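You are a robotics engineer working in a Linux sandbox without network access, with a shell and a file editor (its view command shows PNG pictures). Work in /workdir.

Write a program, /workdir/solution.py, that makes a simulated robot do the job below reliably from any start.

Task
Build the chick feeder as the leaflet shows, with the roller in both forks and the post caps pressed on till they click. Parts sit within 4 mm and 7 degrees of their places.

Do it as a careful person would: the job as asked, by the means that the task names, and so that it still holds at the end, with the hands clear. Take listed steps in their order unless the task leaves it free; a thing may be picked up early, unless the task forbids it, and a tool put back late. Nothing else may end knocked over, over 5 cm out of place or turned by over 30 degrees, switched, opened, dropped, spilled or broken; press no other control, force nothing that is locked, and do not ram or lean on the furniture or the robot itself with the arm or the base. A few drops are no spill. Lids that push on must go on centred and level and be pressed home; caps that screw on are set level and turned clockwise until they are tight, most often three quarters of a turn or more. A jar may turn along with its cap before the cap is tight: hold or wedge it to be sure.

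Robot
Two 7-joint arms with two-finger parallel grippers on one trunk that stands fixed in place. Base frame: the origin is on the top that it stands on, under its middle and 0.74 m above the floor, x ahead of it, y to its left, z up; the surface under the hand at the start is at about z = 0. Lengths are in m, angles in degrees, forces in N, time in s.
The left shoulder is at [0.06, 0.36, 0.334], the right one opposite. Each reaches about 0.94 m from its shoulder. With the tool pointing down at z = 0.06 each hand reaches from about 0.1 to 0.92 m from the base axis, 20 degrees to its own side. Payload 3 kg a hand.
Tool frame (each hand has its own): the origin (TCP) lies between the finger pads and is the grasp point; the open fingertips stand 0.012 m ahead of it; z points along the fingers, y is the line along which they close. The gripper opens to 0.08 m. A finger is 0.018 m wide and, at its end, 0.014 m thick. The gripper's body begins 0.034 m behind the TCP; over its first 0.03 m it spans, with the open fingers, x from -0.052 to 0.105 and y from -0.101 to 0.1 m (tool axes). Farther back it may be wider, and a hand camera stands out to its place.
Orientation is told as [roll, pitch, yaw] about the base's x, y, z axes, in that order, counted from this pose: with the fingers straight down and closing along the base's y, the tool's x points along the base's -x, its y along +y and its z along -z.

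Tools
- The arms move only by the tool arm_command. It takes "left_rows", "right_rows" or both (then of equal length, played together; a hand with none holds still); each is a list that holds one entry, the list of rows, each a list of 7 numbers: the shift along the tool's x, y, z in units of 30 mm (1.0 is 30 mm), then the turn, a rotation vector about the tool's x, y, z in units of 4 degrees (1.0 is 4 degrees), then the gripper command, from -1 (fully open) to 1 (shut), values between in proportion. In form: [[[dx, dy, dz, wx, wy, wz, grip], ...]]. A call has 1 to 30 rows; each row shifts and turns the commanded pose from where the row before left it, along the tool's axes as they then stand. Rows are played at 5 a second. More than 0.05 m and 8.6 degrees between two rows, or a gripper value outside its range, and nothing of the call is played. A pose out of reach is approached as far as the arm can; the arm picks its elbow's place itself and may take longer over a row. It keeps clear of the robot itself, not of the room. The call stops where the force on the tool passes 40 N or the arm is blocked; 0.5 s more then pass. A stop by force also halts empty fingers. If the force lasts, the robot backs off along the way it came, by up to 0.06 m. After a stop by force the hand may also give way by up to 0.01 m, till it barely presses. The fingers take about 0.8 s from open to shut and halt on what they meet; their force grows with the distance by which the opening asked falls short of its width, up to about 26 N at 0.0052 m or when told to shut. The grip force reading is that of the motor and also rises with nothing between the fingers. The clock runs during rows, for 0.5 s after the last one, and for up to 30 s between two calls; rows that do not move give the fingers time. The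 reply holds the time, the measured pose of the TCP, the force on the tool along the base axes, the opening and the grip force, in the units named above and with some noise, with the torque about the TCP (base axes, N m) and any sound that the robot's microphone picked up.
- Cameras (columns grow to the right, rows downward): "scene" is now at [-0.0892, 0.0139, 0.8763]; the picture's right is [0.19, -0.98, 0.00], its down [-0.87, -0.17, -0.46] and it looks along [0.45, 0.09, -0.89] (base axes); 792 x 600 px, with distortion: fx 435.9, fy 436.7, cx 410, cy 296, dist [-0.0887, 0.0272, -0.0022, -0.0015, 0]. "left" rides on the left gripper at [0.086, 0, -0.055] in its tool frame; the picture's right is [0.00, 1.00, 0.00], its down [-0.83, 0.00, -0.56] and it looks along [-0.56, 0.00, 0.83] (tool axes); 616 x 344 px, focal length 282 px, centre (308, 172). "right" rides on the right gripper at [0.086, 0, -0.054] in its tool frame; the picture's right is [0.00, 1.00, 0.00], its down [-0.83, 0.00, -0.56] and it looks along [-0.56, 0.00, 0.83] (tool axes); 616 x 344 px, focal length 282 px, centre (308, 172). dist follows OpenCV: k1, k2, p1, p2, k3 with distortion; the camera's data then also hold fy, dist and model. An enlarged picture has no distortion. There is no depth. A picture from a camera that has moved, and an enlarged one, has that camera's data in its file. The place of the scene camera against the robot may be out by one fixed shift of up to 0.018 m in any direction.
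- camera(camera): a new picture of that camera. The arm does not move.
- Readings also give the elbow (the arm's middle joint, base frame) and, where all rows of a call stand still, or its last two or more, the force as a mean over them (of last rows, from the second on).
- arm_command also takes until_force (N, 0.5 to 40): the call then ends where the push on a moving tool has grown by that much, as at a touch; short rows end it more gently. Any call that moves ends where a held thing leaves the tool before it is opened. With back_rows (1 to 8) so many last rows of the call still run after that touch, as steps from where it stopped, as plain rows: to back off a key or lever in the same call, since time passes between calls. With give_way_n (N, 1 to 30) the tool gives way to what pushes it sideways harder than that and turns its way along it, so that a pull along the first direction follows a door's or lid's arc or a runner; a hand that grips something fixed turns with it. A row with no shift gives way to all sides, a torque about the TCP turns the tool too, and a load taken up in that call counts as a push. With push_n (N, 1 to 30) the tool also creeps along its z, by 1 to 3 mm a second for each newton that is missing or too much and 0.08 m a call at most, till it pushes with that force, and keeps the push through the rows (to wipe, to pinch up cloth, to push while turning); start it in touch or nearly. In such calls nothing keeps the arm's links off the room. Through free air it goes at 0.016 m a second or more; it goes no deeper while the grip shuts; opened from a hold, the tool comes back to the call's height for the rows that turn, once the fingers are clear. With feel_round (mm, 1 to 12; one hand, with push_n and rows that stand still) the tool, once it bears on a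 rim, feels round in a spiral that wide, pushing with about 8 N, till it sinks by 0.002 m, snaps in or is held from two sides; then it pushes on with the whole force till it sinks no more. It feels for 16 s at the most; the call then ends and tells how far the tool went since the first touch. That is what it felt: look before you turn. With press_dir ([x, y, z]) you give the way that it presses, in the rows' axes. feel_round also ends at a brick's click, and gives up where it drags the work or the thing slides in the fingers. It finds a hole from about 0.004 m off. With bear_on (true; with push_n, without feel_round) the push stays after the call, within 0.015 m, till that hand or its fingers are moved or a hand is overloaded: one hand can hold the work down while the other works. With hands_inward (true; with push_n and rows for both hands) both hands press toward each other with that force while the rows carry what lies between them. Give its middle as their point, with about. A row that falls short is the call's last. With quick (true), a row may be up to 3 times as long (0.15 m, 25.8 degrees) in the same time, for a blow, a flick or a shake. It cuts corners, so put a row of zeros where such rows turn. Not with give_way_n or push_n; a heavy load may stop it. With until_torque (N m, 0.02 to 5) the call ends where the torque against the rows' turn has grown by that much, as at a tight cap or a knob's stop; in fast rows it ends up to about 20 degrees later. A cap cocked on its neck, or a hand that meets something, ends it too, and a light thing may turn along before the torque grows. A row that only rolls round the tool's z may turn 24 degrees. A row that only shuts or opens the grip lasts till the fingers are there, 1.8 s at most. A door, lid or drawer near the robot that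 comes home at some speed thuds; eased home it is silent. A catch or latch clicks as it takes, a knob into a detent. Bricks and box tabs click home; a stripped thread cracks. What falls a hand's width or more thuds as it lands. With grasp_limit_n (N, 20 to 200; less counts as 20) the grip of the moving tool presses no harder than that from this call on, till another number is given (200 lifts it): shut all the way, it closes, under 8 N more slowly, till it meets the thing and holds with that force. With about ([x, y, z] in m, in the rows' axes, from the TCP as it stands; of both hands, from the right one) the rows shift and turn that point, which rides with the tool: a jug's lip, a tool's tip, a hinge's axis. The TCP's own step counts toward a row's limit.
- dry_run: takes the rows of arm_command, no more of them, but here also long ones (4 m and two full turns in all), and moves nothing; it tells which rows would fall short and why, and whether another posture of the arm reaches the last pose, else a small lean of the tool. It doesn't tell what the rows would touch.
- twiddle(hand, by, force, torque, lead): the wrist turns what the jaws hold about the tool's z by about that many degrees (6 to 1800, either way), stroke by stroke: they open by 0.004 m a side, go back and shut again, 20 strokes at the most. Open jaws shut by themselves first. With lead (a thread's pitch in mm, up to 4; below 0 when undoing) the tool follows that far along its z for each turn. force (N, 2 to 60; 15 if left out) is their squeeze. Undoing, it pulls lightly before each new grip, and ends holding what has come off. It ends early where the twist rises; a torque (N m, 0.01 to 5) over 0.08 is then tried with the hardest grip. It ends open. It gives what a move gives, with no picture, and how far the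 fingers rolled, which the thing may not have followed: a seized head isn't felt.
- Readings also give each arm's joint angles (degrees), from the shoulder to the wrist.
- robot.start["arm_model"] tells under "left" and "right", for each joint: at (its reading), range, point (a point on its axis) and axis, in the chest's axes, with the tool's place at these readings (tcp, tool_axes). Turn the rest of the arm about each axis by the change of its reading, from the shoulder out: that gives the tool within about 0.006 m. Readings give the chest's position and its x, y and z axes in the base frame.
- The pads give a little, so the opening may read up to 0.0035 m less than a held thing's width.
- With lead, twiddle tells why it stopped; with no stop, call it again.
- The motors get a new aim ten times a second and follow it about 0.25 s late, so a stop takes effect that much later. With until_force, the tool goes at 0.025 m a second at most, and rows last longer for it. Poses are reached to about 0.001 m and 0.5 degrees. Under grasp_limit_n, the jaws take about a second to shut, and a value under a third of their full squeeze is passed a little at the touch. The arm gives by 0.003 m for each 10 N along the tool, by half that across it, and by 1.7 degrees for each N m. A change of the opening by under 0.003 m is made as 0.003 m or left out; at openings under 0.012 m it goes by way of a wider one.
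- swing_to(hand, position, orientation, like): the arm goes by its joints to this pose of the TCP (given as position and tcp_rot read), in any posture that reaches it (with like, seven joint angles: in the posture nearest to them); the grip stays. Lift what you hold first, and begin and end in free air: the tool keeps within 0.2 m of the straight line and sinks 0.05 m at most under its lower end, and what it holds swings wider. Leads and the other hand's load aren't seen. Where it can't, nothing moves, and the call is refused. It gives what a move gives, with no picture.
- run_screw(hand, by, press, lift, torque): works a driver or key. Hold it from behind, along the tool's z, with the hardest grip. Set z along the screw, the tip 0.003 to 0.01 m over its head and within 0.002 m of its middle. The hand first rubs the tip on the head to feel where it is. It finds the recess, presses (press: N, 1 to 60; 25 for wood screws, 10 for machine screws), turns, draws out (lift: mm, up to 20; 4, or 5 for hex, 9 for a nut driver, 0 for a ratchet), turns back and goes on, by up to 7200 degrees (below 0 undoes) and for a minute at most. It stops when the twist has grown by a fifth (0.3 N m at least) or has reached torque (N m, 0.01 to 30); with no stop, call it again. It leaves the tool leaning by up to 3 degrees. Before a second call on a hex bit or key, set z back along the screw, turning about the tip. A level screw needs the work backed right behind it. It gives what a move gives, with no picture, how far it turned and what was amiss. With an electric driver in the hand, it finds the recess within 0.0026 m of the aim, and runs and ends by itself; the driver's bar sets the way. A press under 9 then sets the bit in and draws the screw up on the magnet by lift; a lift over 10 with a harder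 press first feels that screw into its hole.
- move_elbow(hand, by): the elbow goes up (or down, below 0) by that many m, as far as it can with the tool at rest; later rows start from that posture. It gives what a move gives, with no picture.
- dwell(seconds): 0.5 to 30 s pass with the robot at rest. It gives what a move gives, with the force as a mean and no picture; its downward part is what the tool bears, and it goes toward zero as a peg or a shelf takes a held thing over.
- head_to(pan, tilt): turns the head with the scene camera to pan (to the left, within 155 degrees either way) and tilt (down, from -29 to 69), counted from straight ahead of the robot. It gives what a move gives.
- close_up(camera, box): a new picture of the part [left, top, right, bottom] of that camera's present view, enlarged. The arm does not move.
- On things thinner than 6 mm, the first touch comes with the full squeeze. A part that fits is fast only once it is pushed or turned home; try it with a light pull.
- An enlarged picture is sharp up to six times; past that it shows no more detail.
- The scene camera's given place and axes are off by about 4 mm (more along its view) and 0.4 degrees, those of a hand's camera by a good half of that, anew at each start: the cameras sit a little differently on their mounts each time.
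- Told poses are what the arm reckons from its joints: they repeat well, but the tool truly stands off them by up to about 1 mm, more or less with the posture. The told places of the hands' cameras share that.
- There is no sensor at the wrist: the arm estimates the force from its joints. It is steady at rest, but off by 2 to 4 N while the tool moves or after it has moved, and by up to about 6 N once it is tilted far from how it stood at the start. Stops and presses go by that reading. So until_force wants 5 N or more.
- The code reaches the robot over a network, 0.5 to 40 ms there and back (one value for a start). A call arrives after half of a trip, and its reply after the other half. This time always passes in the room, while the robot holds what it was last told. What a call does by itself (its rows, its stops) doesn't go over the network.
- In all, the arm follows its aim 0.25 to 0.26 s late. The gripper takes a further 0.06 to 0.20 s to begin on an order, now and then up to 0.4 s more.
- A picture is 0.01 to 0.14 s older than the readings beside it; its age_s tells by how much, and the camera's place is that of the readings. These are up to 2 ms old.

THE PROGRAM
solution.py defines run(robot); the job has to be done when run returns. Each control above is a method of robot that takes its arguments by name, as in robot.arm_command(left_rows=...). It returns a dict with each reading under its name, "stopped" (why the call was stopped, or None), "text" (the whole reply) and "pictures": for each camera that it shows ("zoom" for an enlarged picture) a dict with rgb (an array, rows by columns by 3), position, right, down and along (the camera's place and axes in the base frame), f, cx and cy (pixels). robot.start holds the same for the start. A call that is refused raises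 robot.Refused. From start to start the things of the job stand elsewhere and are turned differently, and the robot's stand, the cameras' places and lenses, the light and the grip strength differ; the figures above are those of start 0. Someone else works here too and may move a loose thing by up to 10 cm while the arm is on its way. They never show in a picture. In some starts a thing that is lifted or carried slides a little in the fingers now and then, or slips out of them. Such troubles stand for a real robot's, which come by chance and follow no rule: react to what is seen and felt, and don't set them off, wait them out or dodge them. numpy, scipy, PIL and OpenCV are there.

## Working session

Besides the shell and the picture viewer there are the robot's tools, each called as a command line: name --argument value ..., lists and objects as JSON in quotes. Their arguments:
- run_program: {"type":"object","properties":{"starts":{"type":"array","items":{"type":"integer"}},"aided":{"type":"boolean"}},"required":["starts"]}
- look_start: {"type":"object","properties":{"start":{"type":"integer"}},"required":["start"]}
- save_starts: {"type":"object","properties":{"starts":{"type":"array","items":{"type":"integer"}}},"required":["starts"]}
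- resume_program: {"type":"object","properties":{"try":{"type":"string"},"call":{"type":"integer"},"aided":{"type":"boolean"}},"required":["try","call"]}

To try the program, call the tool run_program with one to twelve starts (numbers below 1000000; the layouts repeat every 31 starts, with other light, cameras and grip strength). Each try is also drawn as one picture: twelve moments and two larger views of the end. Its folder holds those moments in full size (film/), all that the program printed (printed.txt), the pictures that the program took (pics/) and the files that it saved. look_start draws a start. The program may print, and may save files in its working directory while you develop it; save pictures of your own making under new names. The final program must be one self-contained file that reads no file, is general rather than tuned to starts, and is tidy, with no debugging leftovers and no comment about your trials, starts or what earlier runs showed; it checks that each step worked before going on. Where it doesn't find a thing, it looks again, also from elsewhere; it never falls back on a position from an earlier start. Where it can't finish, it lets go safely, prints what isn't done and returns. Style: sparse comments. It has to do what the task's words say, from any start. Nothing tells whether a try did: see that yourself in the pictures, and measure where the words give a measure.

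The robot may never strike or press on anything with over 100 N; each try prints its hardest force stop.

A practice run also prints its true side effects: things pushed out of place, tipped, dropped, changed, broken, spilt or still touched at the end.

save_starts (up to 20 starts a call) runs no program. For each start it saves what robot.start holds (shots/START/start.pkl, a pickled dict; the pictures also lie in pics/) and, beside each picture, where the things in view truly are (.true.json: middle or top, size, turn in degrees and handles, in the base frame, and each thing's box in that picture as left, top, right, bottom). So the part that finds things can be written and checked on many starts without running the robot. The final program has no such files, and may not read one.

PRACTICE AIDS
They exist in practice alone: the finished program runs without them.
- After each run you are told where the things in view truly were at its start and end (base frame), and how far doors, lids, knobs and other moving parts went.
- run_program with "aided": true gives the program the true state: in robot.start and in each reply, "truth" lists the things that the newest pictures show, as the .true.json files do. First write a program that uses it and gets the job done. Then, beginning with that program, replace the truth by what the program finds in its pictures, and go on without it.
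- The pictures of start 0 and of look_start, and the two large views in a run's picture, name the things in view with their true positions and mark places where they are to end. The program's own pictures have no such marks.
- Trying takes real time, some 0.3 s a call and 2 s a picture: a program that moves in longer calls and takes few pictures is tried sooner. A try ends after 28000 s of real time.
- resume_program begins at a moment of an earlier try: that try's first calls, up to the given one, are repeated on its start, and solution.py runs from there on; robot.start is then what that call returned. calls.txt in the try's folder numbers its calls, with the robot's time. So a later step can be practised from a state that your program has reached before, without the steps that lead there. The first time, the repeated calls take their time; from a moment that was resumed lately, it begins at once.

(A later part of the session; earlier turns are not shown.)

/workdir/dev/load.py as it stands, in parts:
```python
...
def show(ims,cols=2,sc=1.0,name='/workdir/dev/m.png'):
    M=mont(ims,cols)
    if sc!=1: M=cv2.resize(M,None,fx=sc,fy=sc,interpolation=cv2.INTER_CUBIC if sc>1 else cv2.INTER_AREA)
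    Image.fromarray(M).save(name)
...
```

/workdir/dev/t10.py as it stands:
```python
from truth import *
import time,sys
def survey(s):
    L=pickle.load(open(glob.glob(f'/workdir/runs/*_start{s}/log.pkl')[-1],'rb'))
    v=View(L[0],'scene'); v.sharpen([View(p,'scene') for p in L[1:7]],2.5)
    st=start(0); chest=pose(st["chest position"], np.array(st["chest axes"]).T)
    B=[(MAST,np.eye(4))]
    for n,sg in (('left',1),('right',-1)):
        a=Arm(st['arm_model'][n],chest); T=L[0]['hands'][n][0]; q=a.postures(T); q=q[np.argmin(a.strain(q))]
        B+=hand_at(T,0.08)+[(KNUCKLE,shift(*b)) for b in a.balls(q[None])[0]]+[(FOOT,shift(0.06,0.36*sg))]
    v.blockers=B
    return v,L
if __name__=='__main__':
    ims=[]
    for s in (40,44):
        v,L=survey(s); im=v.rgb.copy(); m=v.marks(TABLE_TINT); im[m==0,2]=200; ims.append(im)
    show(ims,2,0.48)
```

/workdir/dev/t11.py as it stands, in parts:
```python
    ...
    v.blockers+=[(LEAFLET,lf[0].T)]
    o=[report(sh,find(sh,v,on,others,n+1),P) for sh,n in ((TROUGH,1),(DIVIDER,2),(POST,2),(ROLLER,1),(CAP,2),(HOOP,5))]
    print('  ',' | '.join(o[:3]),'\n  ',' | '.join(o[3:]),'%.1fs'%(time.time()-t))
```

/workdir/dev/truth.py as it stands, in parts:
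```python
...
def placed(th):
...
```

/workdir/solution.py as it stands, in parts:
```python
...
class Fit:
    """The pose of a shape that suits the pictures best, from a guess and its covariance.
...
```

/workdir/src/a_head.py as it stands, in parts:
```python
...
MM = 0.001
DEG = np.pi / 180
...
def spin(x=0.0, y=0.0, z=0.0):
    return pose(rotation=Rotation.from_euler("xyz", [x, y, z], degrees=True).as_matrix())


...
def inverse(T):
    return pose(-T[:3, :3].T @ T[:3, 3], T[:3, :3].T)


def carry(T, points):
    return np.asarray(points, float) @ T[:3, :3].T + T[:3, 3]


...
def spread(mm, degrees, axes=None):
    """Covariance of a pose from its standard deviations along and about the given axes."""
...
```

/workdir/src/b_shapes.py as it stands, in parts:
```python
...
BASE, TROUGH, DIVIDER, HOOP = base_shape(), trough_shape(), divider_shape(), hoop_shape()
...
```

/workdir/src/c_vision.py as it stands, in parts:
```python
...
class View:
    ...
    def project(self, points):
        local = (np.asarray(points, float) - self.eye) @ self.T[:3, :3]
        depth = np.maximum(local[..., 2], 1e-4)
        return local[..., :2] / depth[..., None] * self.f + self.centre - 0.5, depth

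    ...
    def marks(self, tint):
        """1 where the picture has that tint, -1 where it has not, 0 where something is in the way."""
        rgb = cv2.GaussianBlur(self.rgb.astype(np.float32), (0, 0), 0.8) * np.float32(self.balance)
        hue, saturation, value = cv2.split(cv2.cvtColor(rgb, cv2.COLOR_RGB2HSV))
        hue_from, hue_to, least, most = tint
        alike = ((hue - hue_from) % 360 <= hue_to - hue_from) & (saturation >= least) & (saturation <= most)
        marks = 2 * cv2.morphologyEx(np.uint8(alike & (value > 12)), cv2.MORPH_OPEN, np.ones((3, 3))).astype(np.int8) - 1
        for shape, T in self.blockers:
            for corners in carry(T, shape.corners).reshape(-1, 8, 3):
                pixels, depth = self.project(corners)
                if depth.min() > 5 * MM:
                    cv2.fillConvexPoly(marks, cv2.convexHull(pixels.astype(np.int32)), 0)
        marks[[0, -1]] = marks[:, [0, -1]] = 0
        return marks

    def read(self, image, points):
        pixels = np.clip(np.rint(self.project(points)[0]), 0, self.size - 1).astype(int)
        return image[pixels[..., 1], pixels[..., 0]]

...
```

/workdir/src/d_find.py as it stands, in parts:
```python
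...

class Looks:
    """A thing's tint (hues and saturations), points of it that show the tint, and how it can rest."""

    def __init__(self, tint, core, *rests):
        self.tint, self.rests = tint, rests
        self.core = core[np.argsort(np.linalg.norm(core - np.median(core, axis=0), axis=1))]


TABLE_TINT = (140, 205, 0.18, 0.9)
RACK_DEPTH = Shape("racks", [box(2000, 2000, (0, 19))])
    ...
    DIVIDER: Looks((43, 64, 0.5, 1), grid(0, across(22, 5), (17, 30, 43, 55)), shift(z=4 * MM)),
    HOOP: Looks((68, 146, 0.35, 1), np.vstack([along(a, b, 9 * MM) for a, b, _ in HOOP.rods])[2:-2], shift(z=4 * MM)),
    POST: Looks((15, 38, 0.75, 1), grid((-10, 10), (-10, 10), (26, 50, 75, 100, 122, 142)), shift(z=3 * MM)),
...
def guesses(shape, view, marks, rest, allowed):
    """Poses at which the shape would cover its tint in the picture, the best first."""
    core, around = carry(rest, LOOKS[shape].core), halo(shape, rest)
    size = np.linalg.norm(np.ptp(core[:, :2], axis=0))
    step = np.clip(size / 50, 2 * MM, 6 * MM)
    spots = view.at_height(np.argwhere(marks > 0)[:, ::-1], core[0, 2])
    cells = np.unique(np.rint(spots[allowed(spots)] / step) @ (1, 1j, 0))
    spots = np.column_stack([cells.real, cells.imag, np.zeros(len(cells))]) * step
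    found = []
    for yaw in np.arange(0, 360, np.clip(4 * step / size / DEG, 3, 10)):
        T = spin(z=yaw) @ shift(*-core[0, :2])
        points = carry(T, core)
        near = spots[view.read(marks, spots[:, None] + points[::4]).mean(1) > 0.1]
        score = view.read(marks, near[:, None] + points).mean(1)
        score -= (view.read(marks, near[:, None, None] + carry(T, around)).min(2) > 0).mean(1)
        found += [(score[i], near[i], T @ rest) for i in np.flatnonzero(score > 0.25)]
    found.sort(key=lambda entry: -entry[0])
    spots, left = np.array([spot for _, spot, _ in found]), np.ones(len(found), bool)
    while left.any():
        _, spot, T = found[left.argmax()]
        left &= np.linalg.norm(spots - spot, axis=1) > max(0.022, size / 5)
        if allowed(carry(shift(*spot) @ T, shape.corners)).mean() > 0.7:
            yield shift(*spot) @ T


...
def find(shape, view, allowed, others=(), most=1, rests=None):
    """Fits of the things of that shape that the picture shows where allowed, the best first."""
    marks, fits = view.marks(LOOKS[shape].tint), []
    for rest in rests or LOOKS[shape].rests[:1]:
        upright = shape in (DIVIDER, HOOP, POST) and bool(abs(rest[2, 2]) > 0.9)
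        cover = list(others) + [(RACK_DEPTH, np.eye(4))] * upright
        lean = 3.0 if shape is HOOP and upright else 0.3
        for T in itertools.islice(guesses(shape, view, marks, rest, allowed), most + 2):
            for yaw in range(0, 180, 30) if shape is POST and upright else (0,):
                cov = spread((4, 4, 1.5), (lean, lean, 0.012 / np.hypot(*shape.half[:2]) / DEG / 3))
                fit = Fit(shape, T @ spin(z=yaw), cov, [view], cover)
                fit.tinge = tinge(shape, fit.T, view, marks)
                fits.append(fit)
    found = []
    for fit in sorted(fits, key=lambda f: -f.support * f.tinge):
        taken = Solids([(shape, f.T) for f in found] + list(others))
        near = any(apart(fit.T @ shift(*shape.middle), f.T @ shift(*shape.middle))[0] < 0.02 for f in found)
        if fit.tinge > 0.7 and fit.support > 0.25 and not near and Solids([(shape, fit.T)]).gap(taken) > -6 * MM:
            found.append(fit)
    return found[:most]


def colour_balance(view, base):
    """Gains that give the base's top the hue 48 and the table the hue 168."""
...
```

View /workdir/dev/m.png

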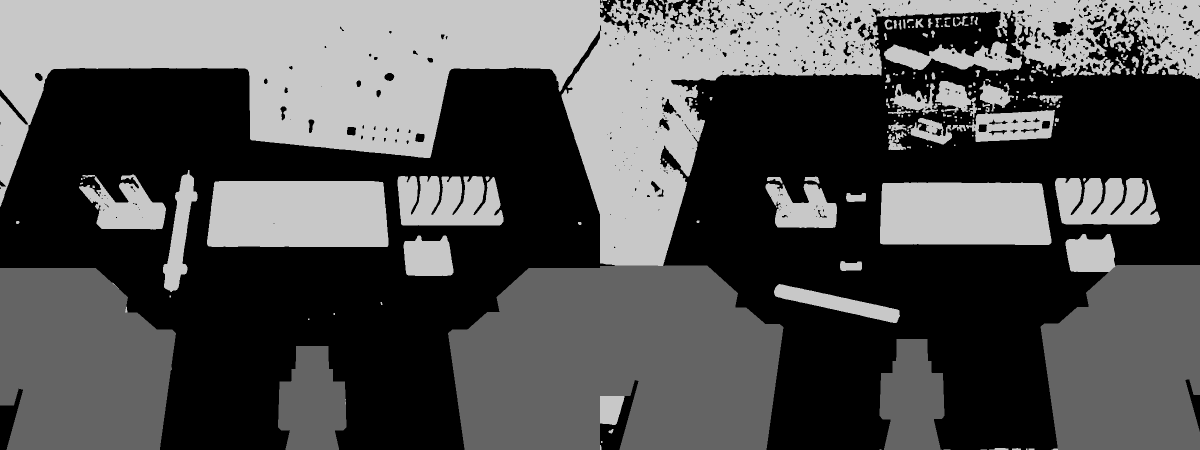

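```bash
cd /workdir && python3 - <<'E'
p='/workdir/src/d_find.py'; s=open(p).read()
s=s.replace('''                cov = spread((4, 4, 1.5), (lean, lean, 0.012 / np.hypot(*shape.half[:2]) / DEG / 3))
                fit = Fit(shape, T @ spin(z=yaw), cov, [view], cover)
''','''                cov = spread((doubt, doubt, 1.5), (lean, lean, doubt / radius / DEG))
                fit = Fit(shape, T @ spin(z=yaw), cov, [view], cover, tries=int(30 * doubt))
''').replace('''        lean = 3.0 if shape is HOOP and upright else 0.3
''','''        radius = np.hypot(*np.ptp(carry(rest, shape.corners), axis=0)[:2]) / 2 / MM
        doubt, lean = 3 + radius / 30, 3.0 if shape is HOOP and upright else 0.3
''')
s=s.replace('''    found = []
    for yaw in np.arange(0, 360, np.clip(4 * step / size / DEG, 3, 10)):''','''    found, marks = [], cv2.GaussianBlur(marks.astype(np.float32), (0, 0), 1.0)
    for yaw in np.arange(0, 360, np.clip(3 * step / size / DEG, 3, 10)):''')
open(p,'w').write(s)
E
cd dev; export OMP_NUM_THREADS=1; python3 t11.py 40 41 42 43 44 45 > /tmp/a.txt & python3 t11.py 46 47 48 49 50 51 > /tmp/b.txt; wait; cat /tmp/a.txt /tmp/b.txt
```

```text
40 [-0.08  -0.624] [0.824 0.683] base(1) 0.91,1.00/12mm/0 [0.93  1.    1.068] [('0.78', array([ 0.653, -0.064]))] [0.653, -0.063, 0.133]
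   trough(1) 0.54,1.00/1mm/0 | divider(2) 0.67,1.00/1mm/0 0.63,1.00/1mm/0 | post(2) 0.62,1.00/1mm/1 0.69,0.83/1mm/2 
   roller(1) 0.77,1.00/3mm/0 | cap(2) 0.46,1.00/1mm/1 | hoop(5) 0.76,1.00/3mm/1 0.72,1.00/4mm/2 0.69,1.00/3mm/1 0.69,1.00/4mm/2 0.70,0.91/3mm/2 0.38,0.74/18mm/27 11.8s
41 [-0.085 -0.564] [0.823 0.746] base(1) 0.91,1.00/6mm/0 [0.914 1.    1.005] [('0.77', array([0.652, 0.006]))] [0.652, 0.006, 0.133]
   trough(1) 0.52,1.00/1mm/0 0.31,0.82/48mm/0 | divider(2) 0.65,1.00/1mm/0 0.62,1.00/1mm/0 | post(2) 0.71,1.00/1mm/2 0.60,1.00/0mm/1 
   roller(1) 0.76,1.00/3mm/0 | cap(2) 0.59,1.00/1mm/2 0.52,1.00/1mm/2 | hoop(5) 0.75,0.96/2mm/1 0.73,0.96/1mm/0 0.69,1.00/2mm/1 0.75,0.91/2mm/1 0.65,1.00/4mm/3 11.3s
42 [-0.1  -0.67] [0.813 0.652] base(1) 0.90,1.00/19mm/0 [0.917 1.    1.107] [('0.79', array([0.686, 0.026]))] [0.686, 0.025, 0.133]
   trough(1) 0.56,1.00/1mm/0 0.31,0.82/48mm/0 | divider(2) 0.70,1.00/1mm/0 0.67,1.00/1mm/0 | post(2) 0.65,1.00/2mm/1 0.64,0.96/1mm/1 
   roller(1) 0.85,1.00/3mm/0 0.31,0.97/933mm/0 | cap(2) 0.55,1.00/1mm/1 0.50,1.00/1mm/1 | hoop(5) 0.69,1.00/3mm/1 0.64,1.00/4mm/2 12.8s
43 [-0.092 -0.569] [0.817 0.738] base(1) 0.91,1.00/9mm/0 [1.    1.    0.975] [('0.76', array([ 0.621, -0.004]))] [0.621, -0.003, 0.133]
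   trough(1) 0.59,1.00/1mm/0 0.31,0.81/48mm/0 | divider(2) 0.67,1.00/1mm/0 0.66,1.00/1mm/0 | post(2) 0.70,0.96/1mm/1 0.64,1.00/1mm/1 
   roller(1) 0.75,1.00/3mm/0 | cap(2) 0.50,1.00/1mm/2 0.49,1.00/1mm/1 | hoop(5) 0.75,1.00/2mm/1 0.74,1.00/2mm/1 0.72,1.00/2mm/1 0.71,1.00/3mm/1 0.62,1.00/2mm/1 0.42,0.74/77mm/22 8.8s
44 [-0.078 -0.852] [0.826 0.451] base(1) 0.91,1.00/12mm/0 [1.033 1.    0.976] [('0.73', array([ 0.608, -0.162]))] [0.608, -0.16, 0.133]
   trough(1) 0.57,1.00/2mm/0 0.33,0.84/48mm/0 | divider(2) 0.65,1.00/1mm/0 0.62,1.00/1mm/0 | post(2) 0.57,0.83/0mm/0 0.57,0.83/0mm/0 
   roller(1) 0.74,1.00/7mm/0 | cap(0)  | hoop(5) 0.67,0.96/2mm/0 0.62,1.00/2mm/1 0.62,1.00/1mm/1 0.63,0.91/2mm/1 0.49,1.00/3mm/1 8.4s
45 [-0.085 -0.461] [0.826 0.856] base(1) 0.91,1.00/12mm/1 [0.921 1.    1.144] [('0.78', array([0.625, 0.213]))] [0.625, 0.213, 0.133]
   trough(1) 0.61,1.00/2mm/0 0.37,1.00/49mm/0 | divider(2) 0.77,0.95/1mm/0 0.59,1.00/1mm/1 | post(2) 0.73,0.88/1mm/1 0.67,0.83/1mm/1 
   roller(1) 0.81,1.00/2mm/0 | cap(2) 0.59,1.00/1mm/0 0.51,1.00/2mm/1 | hoop(5) 0.78,1.00/3mm/1 0.78,0.96/2mm/1 0.74,0.96/2mm/1 0.73,0.96/2mm/1 0.69,1.00/84mm/3 0.62,0.96/5mm/2 13.5s
46 [-0.082 -0.777] [0.829 0.537] base(1) 0.90,1.00/12mm/1 [0.983 1.    0.995] [('0.75', array([ 0.67 , -0.135]))] [0.67, -0.135, 0.133]
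   trough(1) 0.54,1.00/1mm/1 0.29,0.90/49mm/1 | divider(2) 0.66,1.00/1mm/0 0.65,1.00/1mm/0 0.40,0.75/25mm/0 | post(2) 0.60,1.00/1mm/1 0.54,0.88/0mm/0 
   roller(1) 0.78,1.00/2mm/0 0.28,0.91/990mm/78 | cap(2) 0.50,1.00/1mm/3 | hoop(5) 0.70,1.00/2mm/0 0.67,1.00/4mm/2 0.67,1.00/3mm/1 0.64,1.00/2mm/1 0.59,1.00/2mm/1 9.6s
47 [-0.127 -0.703] [0.772 0.597] base(1) 0.92,1.00/10mm/0 [0.908 1.    1.215] [('0.74', array([ 0.605, -0.129]))] [0.604, -0.128, 0.133]
   trough(1) 0.57,1.00/2mm/0 0.34,0.82/48mm/0 | divider(2) 0.64,1.00/1mm/0 0.56,1.00/1mm/0 | post(2) 0.62,1.00/1mm/0 0.56,1.00/1mm/0 
   roller(1) 0.82,1.00/2mm/0 | cap(2) 0.53,1.00/1mm/1 | hoop(5) 0.72,1.00/2mm/1 0.72,1.00/3mm/1 0.57,1.00/2mm/0 15.0s
48 [-0.087 -0.674] [0.831 0.647] base(1) 0.88,1.00/11mm/0 [0.967 1.    0.946] [('0.76', array([ 0.666, -0.073]))] [0.666, -0.072, 0.133]
   trough(1) 0.58,1.00/1mm/0 0.31,0.81/49mm/0 | divider(2) 0.68,1.00/1mm/0 0.64,1.00/1mm/0 | post(2) 0.69,0.96/1mm/1 0.59,1.00/0mm/1 
   roller(1) 0.72,1.00/2mm/0 0.28,0.91/696mm/82 | cap(2) 0.53,1.00/1mm/1 0.52,1.00/1mm/2 | hoop(5) 0.74,1.00/2mm/1 0.71,1.00/2mm/1 0.70,1.00/2mm/1 0.71,0.96/2mm/1 0.74,0.91/2mm/0 9.6s
49 [-0.092 -0.471] [0.817 0.845] base(1) 0.84,1.00/13mm/0 [0.948 1.    1.142] [('0.77', array([0.652, 0.134]))] [0.653, 0.135, 0.133]
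   trough(1) 0.62,1.00/2mm/0 0.37,0.90/47mm/0 | divider(2) 0.72,1.00/1mm/0 0.65,1.00/1mm/1 | post(2) 0.72,0.96/1mm/2 0.67,0.88/1mm/2 
   roller(1) 0.78,1.00/2mm/0 | cap(2) 0.65,1.00/1mm/1 0.49,1.00/3mm/0 | hoop(5) 0.78,0.96/4mm/1 0.71,1.00/4mm/1 0.74,0.96/2mm/1 0.77,0.91/3mm/1 0.66,1.00/5mm/2 0.57,0.91/95mm/3 12.0s
50 [-0.084 -0.671] [0.827 0.637] base(1) 0.94,1.00/8mm/1 [0.994 1.    1.098] [('0.75', array([ 0.644, -0.14 ]))] [0.643, -0.14, 0.133]
   trough(1) 0.60,1.00/2mm/0 0.33,0.82/48mm/0 | divider(2) 0.66,1.00/1mm/0 0.64,1.00/2mm/0 | post(2) 0.68,0.96/1mm/0 0.66,0.92/0mm/1 
   roller(1) 0.77,1.00/2mm/0 | cap(2) 0.60,1.00/1mm/1 0.45,1.00/1mm/1 | hoop(5) 0.74,1.00/1mm/0 0.74,1.00/2mm/1 0.71,1.00/2mm/1 0.70,1.00/2mm/0 0.69,1.00/2mm/0 0.32,0.83/18mm/49 12.6s
51 [-0.079 -0.573] [0.824 0.734] base(1) 0.91,1.00/12mm/0 [0.942 1.    1.095] [('0.78', array([0.616, 0.076]))] [0.615, 0.076, 0.133]
   trough(1) 0.48,1.00/1mm/1 0.25,0.84/49mm/1 | divider(2) 0.65,1.00/2mm/0 0.65,1.00/1mm/0 | post(2) 0.70,0.96/1mm/2 0.61,0.96/0mm/0 
   roller(1) 0.77,1.00/3mm/0 0.27,0.91/920mm/0 | cap(2) 0.55,1.00/1mm/1 0.48,1.00/1mm/1 | hoop(5) 0.78,1.00/2mm/1 0.67,1.00/1mm/0 0.69,0.96/2mm/1 0.58,1.00/3mm/1 12.5s
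```

```bash
cd /workdir && python3 - <<'E'
p='/workdir/src/c_vision.py'; s=open(p).read()
a=s.index('        hue, saturation, value = cv2.split'); b=s.index('        for shape, T in self.blockers:')
s=s[:a]+'''        marks = 2 * cv2.morphologyEx(np.uint8(tint(rgb)), cv2.MORPH_OPEN, np.ones((3, 3))).astype(np.int8) - 1
'''+s[b:]
open(p,'w').write(s)
p='/workdir/src/d_find.py'; s=open(p).read()
s=s.replace('''class Looks:
    """A thing's tint (hues and saturations), points''','''def tinted(hue_from, hue_to, least, most):
    """A test for a range of hues and saturations."""
    def test(rgb):
        hue, saturation, value = cv2.split(cv2.cvtColor(rgb, cv2.COLOR_RGB2HSV))
        return ((hue - hue_from) % 360 <= hue_to - hue_from) & (saturation >= least) & (saturation <= most) & (value > 12)
    return test


def green_wire(rgb):
    green = 1 - (rgb[..., ::2].max(2) + 2) / (rgb[..., 1] + 2)
    return green > 0.13 + np.maximum(cv2.morphologyEx(green, cv2.MORPH_OPEN, np.ones((19, 19))), 0.16)


class Looks:
    """A thing's tint, points''')
import re
s=s.replace("Looks((68, 146, 0.35, 1),","Looks(green_wire,")
s=re.sub(r"Looks\(\((-?\d+), ",r"Looks(tinted(\1, ",s)
s=s.replace("TABLE_TINT = (140","TABLE_TINT = tinted(140").replace("fit.support > 0.25","fit.support > 0.38")
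open(p,'w').write(s)
E
cd dev; export OMP_NUM_THREADS=1; python3 t11.py 40 41 42 43 44 45 > /tmp/a.txt & python3 t11.py 46 47 48 49 50 51 > /tmp/b.txt; wait; cat /tmp/a.txt /tmp/b.txt | grep -o 'hoop.*'
```

```text
hoop(5) 0.72,0.91/4mm/2 0.76,0.87/3mm/1 0.69,0.96/5mm/2 0.70,0.91/3mm/2 0.69,0.91/3mm/1 12.2s
hoop(5) 0.74,0.83/2mm/0 0.73,0.83/2mm/1 0.75,0.78/2mm/1 0.69,0.83/1mm/0 0.65,0.87/3mm/2 11.6s
hoop(5) 0.78,0.91/2mm/1 0.74,0.87/3mm/1 0.69,0.91/3mm/1 0.64,0.96/2mm/1 0.73,0.83/2mm/0 11.6s
hoop(5) 0.75,0.96/2mm/1 0.72,0.96/2mm/1 0.71,0.96/3mm/1 0.74,0.91/2mm/1 0.62,0.87/2mm/1 9.2s
hoop(5) 0.68,1.00/2mm/0 0.63,1.00/3mm/1 0.62,1.00/3mm/2 0.61,1.00/2mm/1 0.49,1.00/3mm/1 8.5s
hoop(5) 0.79,0.91/2mm/0 0.78,0.87/4mm/1 0.73,0.87/2mm/1 0.74,0.83/2mm/0 0.62,0.87/4mm/1 12.4s
hoop(5) 0.70,1.00/2mm/1 0.67,0.96/3mm/1 0.67,0.91/4mm/2 0.64,0.96/2mm/1 0.59,0.87/2mm/1 9.8s
hoop(5) 0.77,0.91/2mm/1 0.72,0.96/2mm/1 0.72,0.96/3mm/1 0.70,0.91/3mm/1 0.58,0.91/1mm/1 11.9s
hoop(5) 0.74,1.00/2mm/0 0.74,0.96/2mm/1 0.70,1.00/2mm/1 0.72,0.91/3mm/1 0.71,0.91/2mm/1 10.2s
hoop(5) 0.77,0.78/3mm/1 0.72,0.83/5mm/2 0.66,0.87/5mm/2 0.50,1.00/320mm/3 0.49,0.83/201mm/7 0.41,0.74/126mm/7 12.1s
hoop(5) 0.70,1.00/2mm/0 0.69,1.00/2mm/1 0.71,0.96/2mm/1 0.74,0.91/2mm/1 0.74,0.91/2mm/1 12.4s
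hoop(5) 0.67,0.83/3mm/2 0.58,0.91/3mm/1 12.2s
```

```bash
cd /workdir/dev && cat > t12.py <<'E'
from t10 import *
ims=[]
for s in map(int,sys.argv[1:]):
    v,L=survey(s); P=placed(L[0]['truth']); B=[T for sh,T in P if sh is BASE][0]
    f=Fit(BASE,B,spread(10,0.7),[v],tries=300); v.T=B@inverse(f.T)@v.T; 
    v.balance=colour_balance(v,B)
    px=v.project(B[:3,3]+[0,-0.35,0])[0].astype(int); cr=lambda im:im[px[1]-110:px[1]+130,px[0]-180:px[0]+200]
    im=np.zeros_like(v.rgb); im[v.marks(LOOKS[HOOP].tint)>0]=(0,255,0)
    rgb=cv2.GaussianBlur(v.rgb.astype(np.float32),(0,0),0.8)*v.balance; g=1-(rgb[...,::2].max(2)+2)/(rgb[...,1]+2)
    ims+=[cr(np.clip(v.rgb*v.balance*1.4,0,255).astype(np.uint8)),cr(im),cr(np.dstack([np.clip(g*400,0,255)]*3).astype(np.uint8))]
show(ims,3,1.3)
E
python3 t12.py 49 51
```

```text
(no output)
```

View /workdir/dev/m.png

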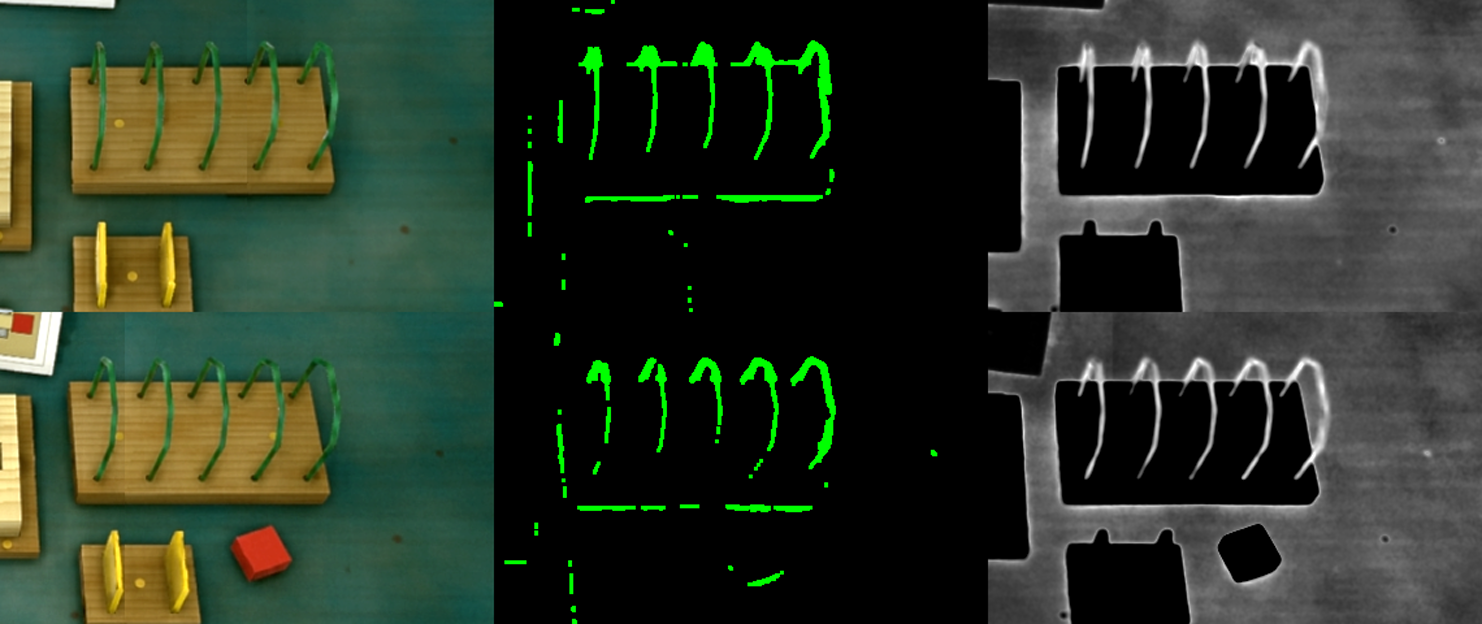

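```bash
cd /workdir && python3 - <<'E'
p='/workdir/src/d_find.py'; s=open(p).read()
s=s.replace('''    return green > 0.13 + np.maximum(cv2.morphologyEx(green, cv2.MORPH_OPEN, np.ones((19, 19))), 0.16)
''','''    wire = green > 0.2 + np.maximum(cv2.morphologyEx(green, cv2.MORPH_OPEN, np.ones((13, 13))), -0.05)
    return cv2.dilate(cv2.erode(np.uint8(wire), np.ones((3, 3))), np.ones((5, 5)))
''')
open(p,'w').write(s)
E
cd dev; export OMP_NUM_THREADS=1; sed 's/((TROUGH,1),(DIVIDER,2),(POST,2),(ROLLER,1),(CAP,2),(HOOP,5))/((HOOP,5),)/' t11.py > t13.py; python3 t13.py 40 41 42 43 44 45 > /tmp/a.txt & python3 t13.py 46 47 48 49 50 51 > /tmp/b.txt; wait; cat /tmp/a.txt /tmp/b.txt | grep -o 'hoop.*'
```

```text
hoop(5) 0.76,0.96/3mm/1 0.72,1.00/3mm/1 0.69,0.96/3mm/1 0.70,0.91/3mm/1 0.69,0.83/4mm/2 0.38,0.74/19mm/27 
hoop(5) 0.73,0.91/2mm/1 0.75,0.87/2mm/1 0.69,0.91/1mm/0 0.74,0.83/2mm/1 0.65,0.83/3mm/2 0.48,0.74/20mm/29 
hoop(5) 0.79,1.00/2mm/1 0.73,1.00/2mm/0 0.74,0.96/3mm/1 0.69,0.96/3mm/1 0.64,0.78/2mm/1 
hoop(5) 0.72,1.00/2mm/1 0.74,0.96/2mm/1 0.71,1.00/2mm/1 0.75,0.87/2mm/1 0.62,0.91/2mm/1 0.42,0.78/19mm/27 
hoop(5) 0.67,1.00/2mm/0 0.62,1.00/3mm/1 0.62,1.00/1mm/1 0.63,0.96/3mm/1 0.49,0.96/2mm/1 
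hoop(5) 0.78,0.78/2mm/1 0.79,0.74/2mm/1 0.74,0.78/2mm/1 0.62,0.91/4mm/1 0.73,0.74/5mm/2 
hoop(5) 0.70,1.00/2mm/0 0.68,1.00/3mm/2 0.67,1.00/3mm/1 0.64,1.00/2mm/1 0.59,0.91/2mm/1 
hoop(5) 0.77,0.96/2mm/1 0.73,0.96/2mm/1 0.71,0.96/2mm/1 0.72,0.87/3mm/1 0.58,0.78/1mm/1 
hoop(5) 0.71,1.00/2mm/1 0.74,0.96/3mm/1 0.70,1.00/2mm/1 0.71,0.96/2mm/1 0.74,0.91/2mm/0 0.41,0.74/18mm/27 
hoop(5) 0.77,0.87/4mm/1 0.76,0.87/2mm/1 0.71,0.91/4mm/1 0.74,0.87/2mm/1 0.66,0.83/5mm/1 0.50,1.00/320mm/3 
hoop(5) 0.75,1.00/2mm/1 0.74,1.00/2mm/1 0.71,1.00/2mm/1 0.69,1.00/2mm/0 0.70,0.87/2mm/0 
hoop(5) 0.78,0.83/1mm/0 0.67,0.96/3mm/2 0.69,0.91/3mm/1 0.58,0.96/3mm/1 0.43,0.74/20mm/28 0.41,0.78/19mm/28 
```

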